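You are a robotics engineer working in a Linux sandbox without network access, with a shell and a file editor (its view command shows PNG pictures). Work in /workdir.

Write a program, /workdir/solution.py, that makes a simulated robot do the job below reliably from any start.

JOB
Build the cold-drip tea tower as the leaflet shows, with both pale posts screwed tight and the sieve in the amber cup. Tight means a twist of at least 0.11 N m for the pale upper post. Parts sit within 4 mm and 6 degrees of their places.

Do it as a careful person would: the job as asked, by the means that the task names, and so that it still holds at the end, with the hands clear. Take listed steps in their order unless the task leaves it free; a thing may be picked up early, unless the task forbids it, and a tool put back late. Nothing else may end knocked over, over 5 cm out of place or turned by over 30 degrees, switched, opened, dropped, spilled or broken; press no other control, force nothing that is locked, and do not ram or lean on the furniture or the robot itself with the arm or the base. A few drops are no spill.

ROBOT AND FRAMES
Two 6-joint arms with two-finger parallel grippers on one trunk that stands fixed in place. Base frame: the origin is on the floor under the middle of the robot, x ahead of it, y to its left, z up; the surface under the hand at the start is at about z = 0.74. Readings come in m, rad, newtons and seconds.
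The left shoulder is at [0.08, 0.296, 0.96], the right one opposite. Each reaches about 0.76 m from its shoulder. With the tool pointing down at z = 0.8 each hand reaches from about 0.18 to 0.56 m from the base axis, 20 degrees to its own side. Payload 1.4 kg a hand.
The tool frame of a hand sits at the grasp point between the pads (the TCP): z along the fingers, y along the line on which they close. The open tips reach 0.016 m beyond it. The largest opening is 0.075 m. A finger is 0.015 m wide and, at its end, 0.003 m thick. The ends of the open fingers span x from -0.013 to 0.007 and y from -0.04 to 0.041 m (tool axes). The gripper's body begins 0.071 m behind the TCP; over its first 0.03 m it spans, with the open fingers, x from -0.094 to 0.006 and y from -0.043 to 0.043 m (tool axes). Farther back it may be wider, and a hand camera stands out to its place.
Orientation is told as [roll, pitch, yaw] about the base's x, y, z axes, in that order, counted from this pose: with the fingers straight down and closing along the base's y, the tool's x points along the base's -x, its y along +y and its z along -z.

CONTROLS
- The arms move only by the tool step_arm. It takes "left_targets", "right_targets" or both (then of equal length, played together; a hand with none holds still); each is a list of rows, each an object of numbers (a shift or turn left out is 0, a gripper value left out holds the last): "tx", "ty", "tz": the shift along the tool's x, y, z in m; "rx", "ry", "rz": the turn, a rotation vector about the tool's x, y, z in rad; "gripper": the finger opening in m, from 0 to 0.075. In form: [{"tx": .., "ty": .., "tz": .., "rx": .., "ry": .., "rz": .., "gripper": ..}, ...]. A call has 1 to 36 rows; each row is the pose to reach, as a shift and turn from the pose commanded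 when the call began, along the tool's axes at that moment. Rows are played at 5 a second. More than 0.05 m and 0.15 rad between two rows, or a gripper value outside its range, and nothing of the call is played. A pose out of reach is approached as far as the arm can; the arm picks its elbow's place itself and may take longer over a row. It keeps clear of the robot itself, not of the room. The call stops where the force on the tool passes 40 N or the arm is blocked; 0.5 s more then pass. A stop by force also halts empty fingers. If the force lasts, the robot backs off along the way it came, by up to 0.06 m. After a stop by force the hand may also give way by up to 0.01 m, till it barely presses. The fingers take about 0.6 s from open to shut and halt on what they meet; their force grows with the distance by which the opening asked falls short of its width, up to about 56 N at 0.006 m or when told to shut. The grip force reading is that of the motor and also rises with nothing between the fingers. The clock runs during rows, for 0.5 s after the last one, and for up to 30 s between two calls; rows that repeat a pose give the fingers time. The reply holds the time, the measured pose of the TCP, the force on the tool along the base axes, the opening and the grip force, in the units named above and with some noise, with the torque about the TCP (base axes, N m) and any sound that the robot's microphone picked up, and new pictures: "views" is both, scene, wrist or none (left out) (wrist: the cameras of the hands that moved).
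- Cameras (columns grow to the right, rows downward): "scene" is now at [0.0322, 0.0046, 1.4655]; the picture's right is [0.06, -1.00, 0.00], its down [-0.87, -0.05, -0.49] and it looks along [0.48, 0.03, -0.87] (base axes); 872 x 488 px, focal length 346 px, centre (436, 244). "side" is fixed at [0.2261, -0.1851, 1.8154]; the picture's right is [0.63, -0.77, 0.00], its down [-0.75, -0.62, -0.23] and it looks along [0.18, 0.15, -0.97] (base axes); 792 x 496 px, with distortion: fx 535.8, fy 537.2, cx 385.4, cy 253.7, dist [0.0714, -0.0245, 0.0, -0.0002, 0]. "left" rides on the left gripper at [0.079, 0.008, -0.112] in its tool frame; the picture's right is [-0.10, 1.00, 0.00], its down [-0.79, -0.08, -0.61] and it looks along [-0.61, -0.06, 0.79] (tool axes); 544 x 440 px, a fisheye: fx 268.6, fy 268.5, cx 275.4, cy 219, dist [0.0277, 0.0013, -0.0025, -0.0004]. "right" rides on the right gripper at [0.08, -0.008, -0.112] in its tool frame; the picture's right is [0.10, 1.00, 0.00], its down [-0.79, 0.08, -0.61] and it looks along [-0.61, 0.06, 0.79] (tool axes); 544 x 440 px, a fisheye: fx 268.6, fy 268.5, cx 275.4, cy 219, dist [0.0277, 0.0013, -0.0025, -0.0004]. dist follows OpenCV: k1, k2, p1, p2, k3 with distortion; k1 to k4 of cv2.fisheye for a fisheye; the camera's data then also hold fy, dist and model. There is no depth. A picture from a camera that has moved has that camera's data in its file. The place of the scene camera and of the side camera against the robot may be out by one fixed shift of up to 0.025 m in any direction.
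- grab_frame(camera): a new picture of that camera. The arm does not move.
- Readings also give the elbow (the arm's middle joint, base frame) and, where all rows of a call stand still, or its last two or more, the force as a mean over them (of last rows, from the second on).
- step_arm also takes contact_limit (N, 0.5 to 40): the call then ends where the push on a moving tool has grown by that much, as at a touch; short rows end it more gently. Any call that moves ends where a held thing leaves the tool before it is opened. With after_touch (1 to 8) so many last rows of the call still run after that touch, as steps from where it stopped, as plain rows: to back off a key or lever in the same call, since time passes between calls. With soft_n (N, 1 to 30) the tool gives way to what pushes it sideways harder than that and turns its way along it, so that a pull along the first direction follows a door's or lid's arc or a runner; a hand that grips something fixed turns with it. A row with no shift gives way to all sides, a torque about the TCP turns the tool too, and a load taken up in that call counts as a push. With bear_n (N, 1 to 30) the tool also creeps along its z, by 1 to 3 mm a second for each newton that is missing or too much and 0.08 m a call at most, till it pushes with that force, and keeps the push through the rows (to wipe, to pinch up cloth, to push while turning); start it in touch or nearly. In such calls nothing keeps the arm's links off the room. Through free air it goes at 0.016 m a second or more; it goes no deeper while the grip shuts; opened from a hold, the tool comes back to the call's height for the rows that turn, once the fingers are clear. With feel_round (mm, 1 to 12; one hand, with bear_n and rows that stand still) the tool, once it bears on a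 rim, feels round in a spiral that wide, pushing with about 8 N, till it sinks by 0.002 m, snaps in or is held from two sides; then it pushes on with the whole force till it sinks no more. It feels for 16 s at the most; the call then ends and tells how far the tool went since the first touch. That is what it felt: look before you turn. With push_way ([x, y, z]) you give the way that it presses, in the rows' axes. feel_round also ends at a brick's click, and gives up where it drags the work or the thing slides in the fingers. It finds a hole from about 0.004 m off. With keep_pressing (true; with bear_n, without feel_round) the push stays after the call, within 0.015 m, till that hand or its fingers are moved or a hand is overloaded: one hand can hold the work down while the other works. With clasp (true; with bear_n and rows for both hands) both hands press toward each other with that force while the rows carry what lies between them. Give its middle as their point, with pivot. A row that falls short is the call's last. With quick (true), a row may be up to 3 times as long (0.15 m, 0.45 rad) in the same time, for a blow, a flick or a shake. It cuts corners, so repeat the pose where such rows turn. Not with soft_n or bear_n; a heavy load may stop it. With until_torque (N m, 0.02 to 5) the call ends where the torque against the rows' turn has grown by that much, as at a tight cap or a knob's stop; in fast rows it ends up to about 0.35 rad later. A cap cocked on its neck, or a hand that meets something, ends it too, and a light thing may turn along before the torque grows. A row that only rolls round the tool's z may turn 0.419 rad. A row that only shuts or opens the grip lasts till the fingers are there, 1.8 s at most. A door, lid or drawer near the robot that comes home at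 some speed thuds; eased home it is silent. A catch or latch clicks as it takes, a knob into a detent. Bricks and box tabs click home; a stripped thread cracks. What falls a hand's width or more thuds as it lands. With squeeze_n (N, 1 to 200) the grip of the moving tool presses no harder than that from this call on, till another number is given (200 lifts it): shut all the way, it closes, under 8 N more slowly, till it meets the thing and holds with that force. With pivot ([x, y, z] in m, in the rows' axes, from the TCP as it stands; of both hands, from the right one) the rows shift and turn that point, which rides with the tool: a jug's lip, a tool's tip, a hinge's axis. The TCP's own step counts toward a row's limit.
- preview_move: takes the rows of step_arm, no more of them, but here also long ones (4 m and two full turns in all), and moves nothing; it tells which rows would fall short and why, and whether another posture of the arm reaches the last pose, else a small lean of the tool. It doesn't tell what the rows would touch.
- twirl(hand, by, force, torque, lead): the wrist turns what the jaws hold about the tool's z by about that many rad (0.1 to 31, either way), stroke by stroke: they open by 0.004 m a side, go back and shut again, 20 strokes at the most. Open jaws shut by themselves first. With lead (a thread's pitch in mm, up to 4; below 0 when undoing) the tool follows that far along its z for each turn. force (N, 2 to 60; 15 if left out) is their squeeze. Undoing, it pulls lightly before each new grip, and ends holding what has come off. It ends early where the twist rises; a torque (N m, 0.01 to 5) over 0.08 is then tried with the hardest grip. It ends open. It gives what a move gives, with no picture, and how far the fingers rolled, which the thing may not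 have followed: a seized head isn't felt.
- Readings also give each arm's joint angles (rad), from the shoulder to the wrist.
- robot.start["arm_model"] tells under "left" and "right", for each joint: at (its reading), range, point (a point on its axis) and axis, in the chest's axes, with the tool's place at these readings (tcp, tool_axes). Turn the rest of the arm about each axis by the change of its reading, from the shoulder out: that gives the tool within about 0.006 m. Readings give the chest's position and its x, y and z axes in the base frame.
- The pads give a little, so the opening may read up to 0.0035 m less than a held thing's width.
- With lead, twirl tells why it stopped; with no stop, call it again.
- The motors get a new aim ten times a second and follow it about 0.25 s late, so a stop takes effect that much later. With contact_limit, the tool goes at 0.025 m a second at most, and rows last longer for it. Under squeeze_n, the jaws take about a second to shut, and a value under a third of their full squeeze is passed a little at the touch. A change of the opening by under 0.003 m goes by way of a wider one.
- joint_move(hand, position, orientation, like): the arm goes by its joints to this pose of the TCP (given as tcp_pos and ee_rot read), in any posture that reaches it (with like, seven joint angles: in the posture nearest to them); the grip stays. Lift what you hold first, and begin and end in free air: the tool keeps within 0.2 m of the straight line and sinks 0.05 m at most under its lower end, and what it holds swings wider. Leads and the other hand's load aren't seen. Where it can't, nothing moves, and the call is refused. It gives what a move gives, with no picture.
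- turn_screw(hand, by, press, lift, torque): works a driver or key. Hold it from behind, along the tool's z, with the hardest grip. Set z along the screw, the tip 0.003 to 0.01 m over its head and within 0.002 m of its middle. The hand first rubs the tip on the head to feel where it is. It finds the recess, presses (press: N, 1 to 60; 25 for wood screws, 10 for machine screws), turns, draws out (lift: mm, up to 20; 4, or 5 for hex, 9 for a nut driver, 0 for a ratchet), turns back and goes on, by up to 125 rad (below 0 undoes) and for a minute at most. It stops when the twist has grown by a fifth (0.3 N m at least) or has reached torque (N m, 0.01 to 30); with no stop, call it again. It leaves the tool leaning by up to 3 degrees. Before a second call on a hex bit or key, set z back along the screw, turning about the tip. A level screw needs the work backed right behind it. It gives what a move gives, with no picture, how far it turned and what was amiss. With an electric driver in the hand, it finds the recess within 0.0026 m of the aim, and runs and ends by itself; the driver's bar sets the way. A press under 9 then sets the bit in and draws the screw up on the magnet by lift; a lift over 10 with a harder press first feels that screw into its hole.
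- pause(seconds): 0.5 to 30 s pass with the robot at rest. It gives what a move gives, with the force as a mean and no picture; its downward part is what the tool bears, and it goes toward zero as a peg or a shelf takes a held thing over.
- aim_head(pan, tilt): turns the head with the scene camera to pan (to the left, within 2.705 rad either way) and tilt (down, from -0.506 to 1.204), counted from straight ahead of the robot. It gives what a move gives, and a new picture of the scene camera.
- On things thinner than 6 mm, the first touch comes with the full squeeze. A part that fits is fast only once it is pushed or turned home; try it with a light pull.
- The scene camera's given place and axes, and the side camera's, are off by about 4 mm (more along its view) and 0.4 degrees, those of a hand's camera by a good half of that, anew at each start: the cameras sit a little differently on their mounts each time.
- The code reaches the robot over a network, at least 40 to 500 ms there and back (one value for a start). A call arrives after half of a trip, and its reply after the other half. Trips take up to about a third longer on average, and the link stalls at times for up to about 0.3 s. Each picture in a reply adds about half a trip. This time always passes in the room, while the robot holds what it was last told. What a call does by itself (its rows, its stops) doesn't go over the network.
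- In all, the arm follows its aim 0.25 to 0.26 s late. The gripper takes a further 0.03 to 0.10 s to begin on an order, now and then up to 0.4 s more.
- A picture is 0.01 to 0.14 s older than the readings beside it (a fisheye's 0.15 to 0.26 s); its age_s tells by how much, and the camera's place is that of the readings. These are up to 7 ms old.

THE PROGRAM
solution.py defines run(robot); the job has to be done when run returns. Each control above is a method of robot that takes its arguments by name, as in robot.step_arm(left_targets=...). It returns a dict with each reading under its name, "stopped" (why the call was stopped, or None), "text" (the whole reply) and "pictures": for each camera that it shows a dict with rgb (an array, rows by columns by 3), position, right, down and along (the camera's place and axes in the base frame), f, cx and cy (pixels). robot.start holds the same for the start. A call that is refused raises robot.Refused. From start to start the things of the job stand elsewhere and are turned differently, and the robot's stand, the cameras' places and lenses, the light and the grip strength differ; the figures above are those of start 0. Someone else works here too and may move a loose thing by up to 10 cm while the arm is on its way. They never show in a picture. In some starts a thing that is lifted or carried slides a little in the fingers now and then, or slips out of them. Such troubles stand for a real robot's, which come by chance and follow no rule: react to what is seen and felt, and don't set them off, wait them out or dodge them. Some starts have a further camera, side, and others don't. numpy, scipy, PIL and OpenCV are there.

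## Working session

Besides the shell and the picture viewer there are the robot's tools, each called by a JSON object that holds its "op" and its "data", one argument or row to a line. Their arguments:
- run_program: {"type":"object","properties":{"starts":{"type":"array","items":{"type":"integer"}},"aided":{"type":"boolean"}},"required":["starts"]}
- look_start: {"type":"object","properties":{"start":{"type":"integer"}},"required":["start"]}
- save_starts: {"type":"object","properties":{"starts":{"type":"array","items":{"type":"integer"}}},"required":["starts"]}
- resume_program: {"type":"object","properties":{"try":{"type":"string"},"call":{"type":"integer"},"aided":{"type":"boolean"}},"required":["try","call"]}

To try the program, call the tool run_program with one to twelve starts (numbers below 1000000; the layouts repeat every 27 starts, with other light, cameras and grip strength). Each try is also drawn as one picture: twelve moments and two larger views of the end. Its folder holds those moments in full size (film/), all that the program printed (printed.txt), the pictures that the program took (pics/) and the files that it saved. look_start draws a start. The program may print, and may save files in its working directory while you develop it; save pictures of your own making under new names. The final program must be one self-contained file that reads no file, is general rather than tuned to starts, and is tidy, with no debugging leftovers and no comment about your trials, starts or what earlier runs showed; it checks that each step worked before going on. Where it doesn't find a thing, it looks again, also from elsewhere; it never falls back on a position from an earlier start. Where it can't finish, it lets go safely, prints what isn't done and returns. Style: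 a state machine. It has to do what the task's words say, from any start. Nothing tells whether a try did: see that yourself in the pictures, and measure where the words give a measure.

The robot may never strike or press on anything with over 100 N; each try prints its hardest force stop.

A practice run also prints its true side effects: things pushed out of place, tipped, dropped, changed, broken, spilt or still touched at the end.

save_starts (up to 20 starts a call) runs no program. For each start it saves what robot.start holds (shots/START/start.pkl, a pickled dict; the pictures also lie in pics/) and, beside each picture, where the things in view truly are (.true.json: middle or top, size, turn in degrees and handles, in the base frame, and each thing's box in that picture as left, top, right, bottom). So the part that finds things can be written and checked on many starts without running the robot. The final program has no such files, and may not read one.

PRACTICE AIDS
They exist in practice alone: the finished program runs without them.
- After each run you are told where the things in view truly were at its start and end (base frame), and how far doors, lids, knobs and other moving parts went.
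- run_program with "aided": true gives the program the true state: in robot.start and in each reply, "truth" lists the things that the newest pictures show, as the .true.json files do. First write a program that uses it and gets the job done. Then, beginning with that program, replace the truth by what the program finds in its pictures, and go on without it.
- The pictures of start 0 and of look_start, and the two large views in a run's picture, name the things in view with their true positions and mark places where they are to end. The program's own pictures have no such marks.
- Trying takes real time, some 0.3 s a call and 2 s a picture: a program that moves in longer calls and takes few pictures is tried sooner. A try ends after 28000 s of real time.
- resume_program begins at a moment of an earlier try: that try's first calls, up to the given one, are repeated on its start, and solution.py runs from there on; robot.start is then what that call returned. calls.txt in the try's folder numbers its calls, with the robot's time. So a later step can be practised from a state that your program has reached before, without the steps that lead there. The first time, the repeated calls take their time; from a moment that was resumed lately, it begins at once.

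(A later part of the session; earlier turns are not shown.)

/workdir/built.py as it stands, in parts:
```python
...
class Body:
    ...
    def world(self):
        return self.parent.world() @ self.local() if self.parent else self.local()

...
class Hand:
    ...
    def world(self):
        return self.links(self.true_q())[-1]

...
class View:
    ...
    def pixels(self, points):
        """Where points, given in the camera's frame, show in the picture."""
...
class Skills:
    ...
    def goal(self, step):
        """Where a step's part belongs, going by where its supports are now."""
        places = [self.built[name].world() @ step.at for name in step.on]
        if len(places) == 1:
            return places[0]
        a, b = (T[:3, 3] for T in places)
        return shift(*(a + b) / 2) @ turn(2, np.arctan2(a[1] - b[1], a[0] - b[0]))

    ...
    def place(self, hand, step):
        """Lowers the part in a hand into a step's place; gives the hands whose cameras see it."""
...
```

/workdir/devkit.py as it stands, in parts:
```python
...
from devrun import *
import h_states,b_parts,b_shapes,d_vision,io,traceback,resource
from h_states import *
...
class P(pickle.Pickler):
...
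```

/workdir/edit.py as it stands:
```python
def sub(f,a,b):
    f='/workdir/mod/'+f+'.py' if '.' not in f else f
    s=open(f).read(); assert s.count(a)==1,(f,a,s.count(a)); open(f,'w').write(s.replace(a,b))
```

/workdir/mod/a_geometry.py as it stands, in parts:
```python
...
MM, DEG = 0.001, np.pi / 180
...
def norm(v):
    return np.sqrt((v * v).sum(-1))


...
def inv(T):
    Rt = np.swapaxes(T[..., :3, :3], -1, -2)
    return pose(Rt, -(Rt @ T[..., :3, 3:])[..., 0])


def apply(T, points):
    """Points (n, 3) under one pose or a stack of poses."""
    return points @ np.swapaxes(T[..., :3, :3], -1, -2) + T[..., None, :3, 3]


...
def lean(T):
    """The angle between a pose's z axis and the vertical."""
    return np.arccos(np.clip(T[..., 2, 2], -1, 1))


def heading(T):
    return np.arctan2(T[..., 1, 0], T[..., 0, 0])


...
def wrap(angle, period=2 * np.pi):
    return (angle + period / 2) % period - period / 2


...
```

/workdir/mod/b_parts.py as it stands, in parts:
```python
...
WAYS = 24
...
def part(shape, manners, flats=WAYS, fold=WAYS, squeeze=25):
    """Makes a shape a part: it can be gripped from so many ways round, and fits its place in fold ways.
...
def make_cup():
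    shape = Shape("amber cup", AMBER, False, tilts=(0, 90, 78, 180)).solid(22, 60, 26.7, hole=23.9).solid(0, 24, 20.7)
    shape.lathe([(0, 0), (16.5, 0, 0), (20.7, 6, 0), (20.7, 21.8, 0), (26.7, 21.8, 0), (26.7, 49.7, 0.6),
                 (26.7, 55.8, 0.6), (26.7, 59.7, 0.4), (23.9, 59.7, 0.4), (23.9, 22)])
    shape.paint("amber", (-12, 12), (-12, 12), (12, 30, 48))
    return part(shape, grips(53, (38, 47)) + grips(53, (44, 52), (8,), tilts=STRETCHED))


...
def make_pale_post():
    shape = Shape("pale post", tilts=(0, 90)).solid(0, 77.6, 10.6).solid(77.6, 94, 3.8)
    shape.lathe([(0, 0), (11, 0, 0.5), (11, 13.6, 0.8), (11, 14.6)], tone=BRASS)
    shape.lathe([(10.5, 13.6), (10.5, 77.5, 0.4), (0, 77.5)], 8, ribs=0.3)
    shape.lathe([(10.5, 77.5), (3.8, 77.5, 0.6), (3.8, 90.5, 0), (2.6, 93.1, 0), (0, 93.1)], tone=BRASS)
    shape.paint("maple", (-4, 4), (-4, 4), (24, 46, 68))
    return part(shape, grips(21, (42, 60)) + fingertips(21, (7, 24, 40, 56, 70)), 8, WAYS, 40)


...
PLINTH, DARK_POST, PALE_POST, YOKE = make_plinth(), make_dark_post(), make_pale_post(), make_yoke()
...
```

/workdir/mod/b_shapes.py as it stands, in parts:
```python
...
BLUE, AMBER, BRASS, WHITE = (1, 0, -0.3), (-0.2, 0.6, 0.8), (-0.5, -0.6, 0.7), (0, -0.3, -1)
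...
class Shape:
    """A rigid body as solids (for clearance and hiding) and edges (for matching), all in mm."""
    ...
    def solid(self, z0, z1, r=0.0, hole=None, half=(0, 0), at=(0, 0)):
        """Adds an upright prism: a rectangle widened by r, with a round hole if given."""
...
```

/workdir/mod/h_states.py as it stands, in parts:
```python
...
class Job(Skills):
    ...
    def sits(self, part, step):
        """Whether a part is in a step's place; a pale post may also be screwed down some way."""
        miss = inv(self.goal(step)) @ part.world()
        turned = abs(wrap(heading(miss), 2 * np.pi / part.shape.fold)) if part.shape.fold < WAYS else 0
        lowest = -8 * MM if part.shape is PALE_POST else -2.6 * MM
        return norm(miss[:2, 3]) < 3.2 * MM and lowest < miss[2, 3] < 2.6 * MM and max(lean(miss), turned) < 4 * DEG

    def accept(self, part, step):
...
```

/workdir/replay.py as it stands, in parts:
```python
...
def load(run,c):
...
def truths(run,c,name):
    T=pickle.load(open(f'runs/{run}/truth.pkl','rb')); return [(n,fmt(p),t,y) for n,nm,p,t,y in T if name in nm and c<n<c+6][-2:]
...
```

```bash
cd /workdir; grep -n "SURVEY\|TROUBLE\|INJECT\|FAILED\|TRUTH" runs/032_start845/log.txt | cut -c1-150 | tail -30; grep -n "SURVEY\|INJECT\|TRUTH" runs/032_start856/log.txt | cut -c1-150 | sed -n 1,40p; cat edit.py
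```

```text
32:c33 p12 t79 INJECT slide beaker [-3.2 0.0 -0.0 mm 0.0 5.4 -0.0 deg]
88:c170 p54 t275 INJECT drop lower yoke [0.452 0.228 0.901]
89:c171 p54 t276 TROUBLE Trouble('the yoke slipped')
91:c173 p54 t280 STATE SURVEY lower yoke
127:c248 p77 t392 INJECT drop first pale post [0.525 0.146 0.918]
128:c249 p77 t394 TROUBLE Trouble('the pale post slipped')
130:c251 p77 t397 STATE SURVEY first pale post
164:c331 p106 t532 INJECT drop second pale post [0.500 0.080 0.918]
165:c332 p106 t534 TROUBLE Trouble('the pale post slipped')
167:c334 p106 t537 STATE SURVEY second pale post
174:c346 p113 t571 TROUBLE Trouble('no grasp brings the second pale post to its place')
176:c347 p113 t574 STATE SURVEY second pale post
181:c353 p117 t583 TROUBLE Trouble('no grasp brings the second pale post to its place')
183:c354 p117 t587 STATE SURVEY second pale post
195:c377 p125 t619 TROUBLE Trouble('a pose is out of reach')
198:c380 p126 t623 STATE SURVEY second pale post
201:c381 p126 t629 TRUTH pale upper post [0.428 -0.020 0.772] off 150 tilt 91 yaw -173
236:c461 p150 t740 TRUTH amber brewing cup [0.514 -0.110 0.778] off 207 tilt 30 yaw -42
239:c461 p150 t740 INJECT drop amber cup [0.492 -0.059 1.007]
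240:c462 p150 t744 TROUBLE Trouble('the amber cup slipped')
242:c465 p150 t748 STATE SURVEY amber cup
258:c503 p172 t874 TROUBLE Trouble('the amber cup is not to be found')
260:c504 p172 t877 STATE SURVEY amber cup
278:c547 p197 t1022 TROUBLE Trouble('the amber cup is not to be found')
280:c548 p197 t1025 STATE SURVEY amber cup
296:c586 p219 t1144 TROUBLE Trouble('the amber cup is not to be found')
297:c586 p219 t1144 FAILED amber cup 16
309:c608 p225 t1174 INJECT drop upper yoke [0.505 0.243 0.910]
310:c609 p225 t1175 TROUBLE Trouble('the yoke slipped')
312:c611 p225 t1179 STATE SURVEY upper yoke
2:c3 p0 t8 STATE SURVEY beaker
28:c26 p9 t68 INJECT slide beaker [-2.0 -0.0 -3.9 mm 0.0 -0.2 0.0 deg]
46:c71 p23 t140 TRUTH dark lower post [0.553 0.345 0.759] off 136 tilt 90 yaw 176
47:c71 p23 t140 INJECT drop first dark post [0.546 0.414 0.929]
50:c74 p23 t145 STATE SURVEY first dark post
81:c146 p46 t278 TRUTH dark lower post [0.436 0.278 0.754] off 129 tilt 93 yaw 68
82:c146 p46 t278 INJECT drop second dark post [0.437 0.241 0.799]
85:c149 p46 t283 STATE SURVEY second dark post
92:c157 p50 t309 STATE SURVEY second dark post
99:c165 p54 t338 STATE SURVEY second dark post
106:c173 p58 t359 STATE SURVEY second dark post
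113:c180 p62 t382 STATE SURVEY second dark post
127:c204 p71 t434 TRUTH dark lower post [0.524 -0.074 0.799] off 302 tilt 66 yaw 18
132:c209 p73 t440 STATE SURVEY second dark post
152:c247 p82 t512 STATE SURVEY second dark post
198:c353 p115 t704 INJECT slide lower yoke [0.2 0.0 -0.5 mm -0.0 -10.2 0.0 deg]
216:c403 p129 t783 TRUTH pale upper post [0.582 0.442 0.777] off 48.5 tilt 66 yaw 90
217:c403 p129 t783 INJECT drop first pale post [0.560 0.266 0.916]
220:c406 p129 t788 STATE SURVEY first pale post
235:c425 p138 t847 STATE SURVEY first pale post
262:c473 p163 t1011 STATE SURVEY first pale post
287:c520 p189 t1189 STATE SURVEY first pale post
321:c593 p213 t1320 TRUTH tower plinth [0.582 0.108 0.755] off 65.5 tilt 0 yaw -57
322:c593 p213 t1320 TRUTH dark lower post [0.623 0.052 0.813] off 70.2 tilt 9 yaw 33
323:c593 p213 t1320 TRUTH wooden yoke [0.592 0.095 0.873] off 81 tilt 18 yaw -52
330:c600 p216 t1334 STATE SURVEY second pale post
335:c606 p219 t1352 TRUTH dark lower post [0.645 0.029 0.806] off 30 tilt 46 yaw 40
336:c606 p219 t1352 TRUTH wooden yoke [0.624 0.035 0.869] off 64.1 tilt 31 yaw -32
339:c611 p221 t1366 TRUTH dark lower post [0.643 0.025 0.805] off 4.58 tilt 48 yaw 38
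341:c615 p223 t1371 TRUTH dark lower post [0.638 0.025 0.804] off 5.1 tilt 47 yaw 35
343:c616 p223 t1372 TRUTH dark lower post [0.631 0.024 0.807] off 7.68 tilt 42 yaw 31
344:c621 p223 t1378 TRUTH dark lower post [0.635 0.026 0.807] off 4.36 tilt 42 yaw 35
345:c625 p223 t1383 TRUTH dark lower post [0.634 0.029 0.810] off 4.36 tilt 38 yaw 36
349:c631 p225 t1390 TRUTH dark lower post [0.467 0.036 0.758] off 26 tilt 80 yaw -173
350:c631 p225 t1390 TRUTH dark lower post [0.656 0.008 0.766] off 44.5 tilt 106 yaw 43
351:c631 p225 t1390 TRUTH wooden yoke [0.644 -0.066 0.770] off 138 tilt 105 yaw 47
352:c631 p225 t1390 TRUTH steel sieve [0.677 -0.055 0.765] off 28.8 tilt 0 yaw -80
353:c631 p225 t1390 TRUTH pale upper post [0.571 0.038 0.777] off 149 tilt 90 yaw 166
359:c637 p227 t1400 STATE SURVEY second pale post
373:c656 p236 t1464 STATE SURVEY second pale post
def sub(f,a,b):
    f='/workdir/mod/'+f+'.py' if '.' not in f else f
    s=open(f).read(); assert s.count(a)==1,(f,a,s.count(a)); open(f,'w').write(s.replace(a,b))
```

```bash
cd /workdir; cat > /tmp/v849.py <<'E'
import os,sys; sys.path.insert(0,'/workdir'); os.chdir('/workdir')
from replay import *
run,c,name=sys.argv[1],int(sys.argv[2]),sys.argv[3]; P=np.array(eval(sys.argv[4]))
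j,trip,views=load(run,c); ims=[]
print(truths(run,c,name), trip[:12])
for n in trip[:int(sys.argv[5])]:
    for v in views(n):
        px=v.pixels(apply(inv(v.camera.world()),P[None]))[0]; H,W=v.valid.shape
        if 0<px[0]<W and 0<px[1]<H and (v.camera.name!='scene' or n==trip[0]):
            im=np.pad(v.rgb,((60,60),(60,60),(0,0))); x,y=px.astype(int); cr=cv2.resize(im[y:y+120,x:x+120],None,fx=3,fy=3,interpolation=cv2.INTER_CUBIC)
            cv2.putText(cr,f'{n} {v.camera.name} {norm(P-v.camera.world()[:3,3]):.2f}',(3,14),0,.5,(255,255,0)); ims.append(cr)
while len(ims)%4: ims.append(ims[0]*0)
cv2.imwrite('/tmp/v.png',np.vstack([np.hstack(ims[i:i+4]) for i in range(0,len(ims),4)])[...,::-1])
E
python3 /tmp/v849.py 032_start849 405 sieve "(.634,-.085,.757)" 8 2>&1 | tail -3; ls runs/032_start849/ck | sort -n | awk '$1>400 && $1<450' | xargs; sed -n 190,212p runs/032_start849/log.txt | cut -c1-200
```

```text
[(409, '[0.633 -0.083 0.755]', 109, -83.0), (410, '[0.633 -0.083 0.755]', 109, -83.0)] [407, 413, 419, 424, 429, 434, 447, 453, 459, 472, 478, 494]
400.pkl 403.pkl 405.pkl 436.pkl 438.pkl 443.pkl 445.pkl
c402 p126 t665 INJECT drop sieve [0.533 0.013 0.950]
c403 p126 t666 TROUBLE Trouble('the sieve slipped')
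c403 p126 t666 STATE RECOVER sieve
c405 p126 t670 STATE SURVEY sieve
c409 p126 t672 find sieve 0.45 False False
c409 p129 t672 doubted (sieve) cpu 205
c415 p129 t696 find sieve 0.45 False False
c415 p132 t696 doubted (sieve) cpu 215
c421 p132 t716 find sieve 0.45 False False
c421 p135 t716 doubted (sieve) cpu 232
c426 p135 t737 find sieve 0.45 False False
c426 p138 t737 doubted (sieve) cpu 253
c431 p138 t764 find sieve 0.45 False False
c431 p141 t764 doubted (sieve) cpu 267
c436 p141 t783 find sieve 0.452 True ([0.461 0.482 0.761] 116)
c436 p144 t783 doubted () cpu 280
c436 p144 t783 STATE CHOOSE sieve
c438 p145 t798 plan left -2.78 75 0.0454 True
c438 p145 t798 STATE TAKE sieve
c443 p146 t810 again sieve -0.185
c443 p147 t810 low (sieve l 0.265 0.872)
c443 p147 t810 TROUBLE Trouble('not where it was: sieve')
c443 p147 t810 STATE RECOVER sieve
```

View /tmp/v.png

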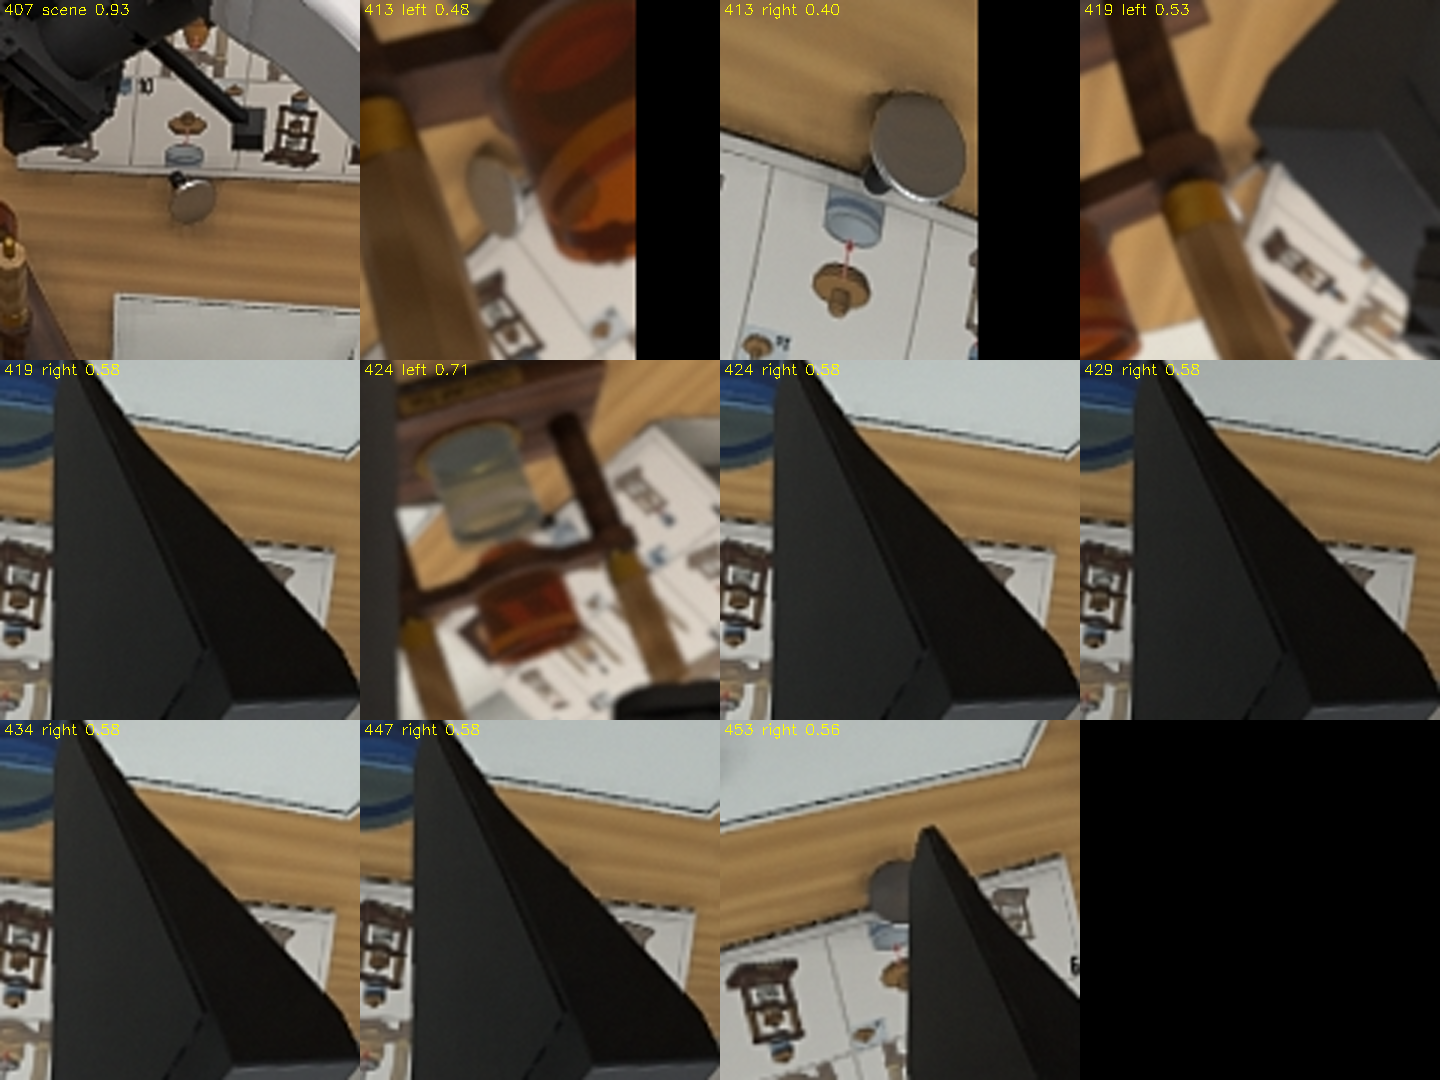

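```bash
cd /workdir; cp -r mod mod_0030; (python3 replay.py 032_start845 465 4 > /tmp/a0.txt 2>&1 &) ; python3 replay.py 032_start856 406 3 > /tmp/b0.txt 2>&1; sleep 15
python3 - <<'E'
from edit import sub
sub('b_parts','''    shape = Shape("amber cup", AMBER, False, tilts=(0, 90, 78, 180)).solid(22, 60, 26.7, hole=23.9).solid(0, 24, 20.7)
''','''    shape = Shape("amber cup", AMBER, False, tilts=(0, 90, 78, 55, 30, 180))
    shape.solid(22, 60, 26.7, hole=23.9).solid(0, 24, 20.7)
''')
sub('b_parts','Shape("pale post", tilts=(0, 90))','Shape("pale post", tilts=(0, 90, 68))')
sub('h_states','''        """Whether a part is in a step's place; a pale post may also be screwed down some way."""
        miss = inv(self.goal(step)) @ part.world()
        turned = abs(wrap(heading(miss), 2 * np.pi / part.shape.fold)) if part.shape.fold < WAYS else 0
        lowest = -8 * MM if part.shape is PALE_POST else -2.6 * MM
        return norm(miss[:2, 3]) < 3.2 * MM and lowest < miss[2, 3] < 2.6 * MM and max(lean(miss), turned) < 4 * DEG
''','''        """Whether a part is in a step's place. A pale post on its stud has caught the thread and isn't lifted again."""
        miss = inv(self.goal(step)) @ part.world()
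        if part.shape is PALE_POST:
            return norm(miss[:3, 3]) < 10 * MM and lean(miss) < 10 * DEG
        turned = abs(wrap(heading(miss), 2 * np.pi / part.shape.fold)) if part.shape.fold < WAYS else 0
        return norm(miss[:2, 3]) < 3.2 * MM and abs(miss[2, 3]) < 2.6 * MM and max(lean(miss), turned) < 4 * DEG
''')
E
(python3 replay.py 032_start845 465 4 > /tmp/a1.txt 2>&1 &) ; python3 replay.py 032_start856 406 3 > /tmp/b1.txt 2>&1; sleep 15; tail -n 8 /tmp/a0.txt /tmp/a1.txt /tmp/b0.txt /tmp/b1.txt
```

```text
==> /tmp/a0.txt <==
amber cup [(469, '[0.514 -0.110 0.778]', 30, -42.0), (470, '[0.514 -0.110 0.778]', 30, -42.0)]
find amber cup 0.45 False False | 467 cpu 14
find amber cup 0.452 False ([0.526 -0.115 0.763] 101) | 473 cpu 11
find amber cup 0.45 False False | 479 cpu 14
find amber cup 0.45 False False | 484 cpu 13

==> /tmp/a1.txt <==
amber cup [(469, '[0.514 -0.110 0.778]', 30, -42.0), (470, '[0.514 -0.110 0.778]', 30, -42.0)]
find amber cup 0.456 False ([0.515 -0.114 0.778] 32.2) | 467 cpu 13
find amber cup 0.531 False ([0.513 -0.112 0.778] 29.6) | 473 cpu 8
find amber cup 0.544 True ([0.513 -0.112 0.779] 30.2) | 479 cpu 10

==> /tmp/b0.txt <==
pale post [(411, '[0.582 0.442 0.777]', 66, 90.0), (411, '[0.549 0.358 0.759]', 90, -17.0)]
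find pale post 0.45 False False | 408 cpu 16
find pale post 0.79 True ([0.553 0.359 0.756] 89.8) | 414 cpu 10

==> /tmp/b1.txt <==
pale post [(411, '[0.582 0.442 0.777]', 66, 90.0), (411, '[0.549 0.358 0.759]', 90, -17.0)]
find pale post 0.45 False False | 408 cpu 14
find pale post 0.789 True ([0.553 0.359 0.756] 89.8) | 414 cpu 7
```

```bash
cd /workdir; python3 - <<'E'
from edit import sub
sub('b_parts','Shape("pale post", tilts=(0, 90, 68))','Shape("pale post", tilts=(0, 90))')
E
cat fake.py | head -40; nproc; (python3 fake.py $(seq 0 13) > /tmp/f1.txt 2>&1 &); timeout 500 python3 fake.py $(seq 14 26) > /tmp/f2.txt 2>&1; sleep 45; cut -c1-170 /tmp/f1.txt /tmp/f2.txt; python3 build.py built.py
```

```text
# kinematic stand-in for the robot with perfect perception, to catch errors and test the planner offline
import os; os.environ['OMP_NUM_THREADS']=os.environ['OPENBLAS_NUM_THREADS']='1'
from devkit import *
import devkit,g_skills
from leaflets import LEAF
class Fake:
    class Refused(Exception): pass
    def __init__(s,k):
        s.start=pickle.load(open(f'/workdir/shots/{k}/start.pkl','rb')); s.start.pop('truth',0); s.r={a:b for a,b in s.start.items()}; s.T={h:pose(Rotation.from_euler('xyz',s.r[h+'_ee_rot']).as_matrix()@DOWN,s.r[h+'_tcp_pos']) for h in SIDE}; s.turned=0
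    def step_arm(s,**kw):
        stopped=None
        for h in SIDE:
            prev=np.eye(4)
            for row in kw.get(h+'_targets',[]):
                D=twist(np.array([row[k] for k in ROW_KEYS])); d=between(prev,D); prev=D; s.r['time_s']+=.2
                assert norm(d[:3])<.05 and norm(d[3:])<.15,d
                if 'gripper' in row: s.r[h+'_finger_gap']=row['gripper'] or (.021 if 'until_torque' in kw else STATE['job'].plan.width)
                if 'until_torque' in kw:
                    s.turned+=norm(d[3:])
                    if s.turned>3.4*2*np.pi: stopped='torque'; break
            s.T[h]=s.T[h]@prev; s.r[h+'_tcp_pos']=s.T[h][:3,3]; s.r[h+'_ee_rot']=Rotation.from_matrix(s.T[h][:3,:3]@DOWN).as_euler('xyz')
        if 'contact_limit' in kw: s.turned=0
        s.r['time_s']+=.8
        return dict(s.r,stopped=stopped)
    def pause(s,**kw): s.r['time_s']+=.8; return dict(s.r)
    joint_move=aim_head=pause
    def grab_frame(s,camera): return dict(pictures={camera:s.start['pictures'][camera]})
class V:
    def __init__(s,p,c): s.camera=c
WRIST={8:[(.1,1,-1.7),(2.7,.9,-5)],10:[(1.8,0,.9),(2.9,.5,3.2)],15:[(1.5,1.9,.9),(-3.1,-2.4,-2.6)],20:[(1.7,2.9,-1.2),(5,.4,-2.6)],23:[(-4.4,1.9,-2.2),(-4.9,.8,.4)],26:[(3.4,.3,-.7),(1.1,1.2,.5)],
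 0:[(1,-1,1.7),(1.6,1.9,2)],1:[(1,-.5,-1.7),(2.9,-.4,-1.3)],7:[(4,-.4,4.5),(.9,-2.7,1.9)],13:[(1.8,0,2.1),(-.3,-.9,.9)],14:[(0,3.9,-1.1),(-4.7,1.4,-.4)],18:[(-2.6,.9,1.2),(-4.2,1.5,5.3)]}
def main(k,change=None):
    os.makedirs(f'/workdir/tmp/f_start{k}',exist_ok=True); os.chdir(f'/workdir/tmp/f_start{k}'); open('log.txt','w'); t0=time.process_time()
    f=Fake(k%27); rec=instrument(f); devkit.checkpoint=lambda j:0
    for m in (g_skills,h_states,sys.modules['f_motion']): m.View=V
    Scene.observe=lambda self,views,things,covers=None:{(t,v):Fit(0,0,0,.8,0,1,0) for t in things for v in views}
    def search(self,lately):
        if not self.built['plinth'].known():
            ref=aided_scene(f.start,k); P=[(t.shape,t.world()) for t in ref.things]
            for t in self.doubted:
2
0 left 0 t877 cpu16 r-0.4 l-0.4 l-0.5 l-0.7 l-0.4 l-0.5 l-0.7 r-0.6 l-1.9 r-0.5 l-0.6 ['left 0.507 90 60', 'right 0.364 90 75'] []
1 left 0 t872 cpu16 l-0.3 l-0.4 l-0.4 l-0.5 l-0.5 l-0.4 l-1.1 l-1.2 l-0.8 r-0.6 l-0.5 ['left 0.114 90 60', 'left 0.503 90 60'] []
2 left 0 t860 cpu20 r-0.4 l-0.4 l-0.4 l-0.4 l-0.4 l-0.4 r-0.6 r-0.6 l-0.5 l-0.4 l-0.4 ['left 0.48 90 45', 'left 0.502 90 45'] []
3 left 0 t827 cpu18 r-0.4 l-0.4 l-0.4 l-0.4 l-0.4 l-0.4 r-0.6 r-0.4 l-0.4 r-0.4 l-0.5 ['left 0.503 90 45', 'right 0.693 135 30'] []
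4 left 0 t852 cpu17 r-0.3 l-0.4 l-0.4 l-0.4 l-0.4 l-0.4 r-0.6 r-0.4 l-0.9 r-0.4 r-0.5 ['left 0.492 90 45', 'left 0.478 90 30'] []
5 left 0 t824 cpu18 r-0.4 l-0.4 l-0.4 l-0.4 l-0.4 l-0.4 r-0.6 r-0.4 l-0.5 l-0.4 r-0.4 ['right 0.494 90 60', 'left 0.603 180 15'] []
6 left 0 t849 cpu17 l-0.3 l-0.4 l-0.4 l-0.4 l-0.4 l-0.4 l-0.6 l-0.4 l-0.7 r-0.4 r-0.5 ['right 0.492 90 60', 'left 0.505 90 60'] []
7 left 0 t818 cpu18 l-0.4 l-0.5 l-0.5 l-0.4 l-0.4 l-0.4 l-1.0 l-0.4 l-0.6 r-0.9 l-0.8 ['left 0.836 180 0', 'left 0.843 180 0'] []
8 left 0 t854 cpu18 l-0.4 l-0.4 l-0.5 l-0.5 l-0.4 l-0.6 r-0.6 r-0.4 l-0.7 r-0.4 l-0.7 ['left 0.499 90 60', 'right 0.233 90 60'] []
9 left 0 t842 cpu15 r-0.3 l-0.4 l-0.4 l-0.5 l-0.4 l-0.4 l-0.6 r-0.6 l-0.7 r-0.4 r-0.4 ['left 0.505 90 60', 'left 0.505 90 60'] []
10 left 0 t859 cpu16 r-0.4 l-0.4 l-0.5 l-0.5 l-0.4 l-0.8 r-0.6 r-0.4 l-1.2 r-1.0 r-0.7 ['left 0.5 90 60', 'right 0.481 90 60'] []
11 left 0 t842 cpu17 r-0.4 l-0.4 l-0.4 r-0.9 l-0.5 l-0.4 l-0.6 r-0.4 l-2.3 r-0.4 r-0.6 ['right 0.75 135 60', 'left 0.503 90 60'] []
12 left 0 t900 cpu20 r-0.4 l-0.4 l-0.4 l-0.4 l-0.4 l-0.4 l-1.1 r-0.8 l-1.0 r-0.4 l-0.4 ['left 0.501 90 45', 'left -0.183 45 60'] []
13 left 0 t879 cpu19 l-0.4 l-0.4 l-0.4 l-0.4 l-0.4 l-0.4 l-0.7 l-0.5 l-0.6 l-0.4 l-0.4 ['left 0.476 90 45', 'left 0.503 90 45'] []
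14 left 0 t840 cpu16 l-0.3 l-0.4 l-0.4 l-0.4 l-0.4 l-0.4 l-0.7 r-0.4 l-0.8 r-0.7 r-0.6 ['left 0.504 90 45', 'left 0.884 225 0'] []
15 left 0 t898 cpu21 r-0.4 l-0.4 l-0.4 l-0.4 l-0.5 l-0.4 r-0.6 r-0.4 l-2.5* l-0.5 l-2.0 r-0.5 ['right 0.489 90 45', 'left 0.501 90 45'] []
16 left 0 t838 cpu19 r-0.4 l-0.4 l-0.4 l-0.4 l-0.4 l-0.4 r-0.6 r-0.9 l-0.8 r-0.4 r-0.4 ['right 0.499 90 45', 'left 0.553 180 15'] []
17 left 0 t839 cpu21 r-0.4 l-0.4 l-0.4 l-0.4 l-0.4 l-0.4 l-0.6 r-0.4 r-0.5 r-0.4 r-0.5 ['right 0.724 135 60', 'left 0.502 90 60'] []
18 left 0 t857 cpu17 r-0.4 l-0.4 l-0.4 l-0.4 l-0.4 l-0.4 l-0.7 r-0.4 l-0.7 r-0.4 r-0.6 ['left 0.449 90 45', 'right 0.07 90 30'] []
19 left 0 t861 cpu16 l-0.3 l-0.4 l-0.4 l-0.5 l-0.4 l-0.4 l-0.6 l-1.6 l-0.6 l-0.4 l-0.7 ['left 0.323 90 45', 'left 0.505 90 60'] []
20 left 0 t858 cpu15 l-0.4 l-0.4 l-0.5 l-0.6 l-0.5 l-0.6 r-0.6 r-0.6 l-1.9 r-0.5 r-0.7 ['left 0.467 90 60', 'right 0.161 90 60'] []
21 left 0 t889 cpu19 l-0.4 l-0.4 l-0.4 l-0.4 l-0.4 l-0.4 l-1.4 l-0.4 l-0.7 r-0.4 l-1.3 ['left 0.502 90 45', 'right 0.487 90 60'] []
22 left 0 t918 cpu17 r-0.6 l-0.4 l-0.4 l-0.4 l-0.4 l-0.4 r-0.6 r-0.4 l-0.6 r-0.4 r-0.6 ['left 0.499 90 45', 'left -0.212 45 45'] []
23 left 0 t832 cpu15 r-0.3 l-0.4 l-0.4 l-0.4 l-0.4 l-0.4 l-2.0 r-0.4 l-0.5 r-0.5 r-0.4 ['right 0.506 135 60', 'left 0.504 90 45'] []
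24 left 0 t855 cpu16 l-0.3 l-0.4 l-0.4 l-0.4 l-0.4 l-0.4 r-0.6 r-0.4 l-0.7 r-0.8 l-0.5 ['left 0.478 90 45', 'left 0.504 90 45'] []
25 left 0 t898 cpu21 l-0.3 l-0.4 l-0.4 l-0.4 l-0.4 l-0.4 r-0.7 l-0.4 l-0.6 l-0.4 l-0.4 ['left 0.468 90 45', 'left 0.505 90 45'] []
26 left 0 t793 cpu19 r-0.7 l-0.4 l-0.4 l-0.4 l-0.4 l-0.4 r-0.6 r-0.4 l-1.0 r-0.4 r-0.4 ['left 0.94 225 0', 'left 0.62 180 15'] []
used once: survey
used once: choose
used once: deliver
used once: inspect
used once: screw
used once: give_up
long lines [] lines 2266
```

```bash
cd /workdir; python3 build.py solution.py >/dev/null; cp solution.py solution_033.py; cp -r mod mod_run033; python3 -c "import ast;ast.parse(open('solution.py').read())"; grep -n "log(\|# dev\|open(\|pickle\|truth\|/workdir" solution.py; diff solution_029.py solution.py | head -90
```

```text
1050:        logs = np.log(view.image + 6)
1559:            plans.append((worst[best] + np.log(flats), hand, shape.grasps[best], flats * np.pi / 4))
165,167c165,169
<     """The least angle left to a joint's end or to the stretched elbow; negative out of reach."""
<     room = np.minimum((q - JOINT_LOW).min(-1), (JOINT_HIGH - q).min(-1))
<     return np.nan_to_num(np.minimum(room, 0.5 * (q[..., 2] - FOREARM_BEND - 0.2)), nan=-1.0)
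---
>     """The least angle left to a joint's end, to a stretched elbow or a wrist over the shoulder; negative beyond."""
>     lift, bend = q[..., 1], q[..., 2] - FOREARM_BEND
>     ahead = UPPER_ARM * np.sin(lift) + FOREARM * np.sin(lift + bend) + 0.074 * np.sin(q[..., 1:4].sum(-1))
>     rooms = (q - JOINT_LOW).min(-1), (JOINT_HIGH - q).min(-1), 0.5 * (bend - 0.2), 4 * (ahead - 0.02)
>     return np.nan_to_num(np.min(rooms, 0), nan=-1.0)
353a356
> ELBOW_BALL, BEYOND_WRIST = 2, slice(sum(len(ARM_BALLS[k]) for k in (1, 2, 3)), None)
418c421,422
<     shape = Shape("amber cup", AMBER, False, tilts=(0, 90, 78, 180)).solid(22, 60, 26.7, hole=23.9).solid(0, 24, 20.7)
---
>     shape = Shape("amber cup", AMBER, False, tilts=(0, 90, 78, 55, 30, 180))
>     shape.solid(22, 60, 26.7, hole=23.9).solid(0, 24, 20.7)
475c479
<     shape = Shape("yoke", DARK, good_fit=0.45).solid(0, 11.6, 29.9, hole=21.9)
---
>     shape = Shape("yoke", DARK, tilts=(0, 25, 45), good_fit=0.45).solid(0, 11.6, 29.9, hole=21.9)
1007c1011
<     table = np.zeros((1 if len(shape.tilts) > 1 else 18, 15, 48, 14), np.float32)
---
>     table = np.zeros((1 if shape.fold > 2 else 18, 15, 48, 14), np.float32)
1121c1125
<         cell = np.array([0.012, 0.012, 0.4 if fallen or len(shape.tilts) == 1 else 99, 1])
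---
>         cell = np.array([0.012, 0.012, 0.4 if fallen or shape.fold <= 2 else 99, 1])
1290c1294,1296
<         """The distance of each sphere from the nearest obstacle, up to FAR."""
---
>         """The distance of each of the arm's spheres from the nearest obstacle, up to FAR."""
>         upper_arm = np.linspace(shoulder(self.hand.side), centres[..., ELBOW_BALL, None, :], 5)[1:4]
>         folded = norm(centres[..., BEYOND_WRIST, :] - upper_arm).min(0) - radii[BEYOND_WRIST] - 0.037
1306c1312,1314
<         return least.reshape(centres.shape[:-1])
---
>         least = least.reshape(centres.shape[:-1])
>         least[..., BEYOND_WRIST] = np.minimum(least[..., BEYOND_WRIST], folded)
>         return least
1366a1375
>         self.room = min(joint_room(tips).min(), 0) - 0.01
1376c1385,1386
<         return (self.space.gaps(centres, radii) > gaps).all(1) & ((centres[..., 2] - radii).min(1) > floor)
---
>         high = (centres[..., 2] - radii).min(1) > floor
>         return (self.space.gaps(centres, radii) > gaps).all(1) & high & (joint_room(q) > self.room)
2201c2211
<         """Whether a part is in a step's place; a pale post may also be screwed down some way."""
---
>         """Whether a part is in a step's place. A pale post on its stud has caught the thread and isn't lifted again."""
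2202a2213,2214
>         if part.shape is PALE_POST:
>             return norm(miss[:3, 3]) < 10 * MM and lean(miss) < 10 * DEG
2204,2205c2216
<         lowest = -8 * MM if part.shape is PALE_POST else -2.6 * MM
<         return norm(miss[:2, 3]) < 3.2 * MM and lowest < miss[2, 3] < 2.6 * MM and max(lean(miss), turned) < 4 * DEG
---
>         return norm(miss[:2, 3]) < 3.2 * MM and abs(miss[2, 3]) < 2.6 * MM and max(lean(miss), turned) < 4 * DEG
2231a2243
>         for hand in self.hands:
```

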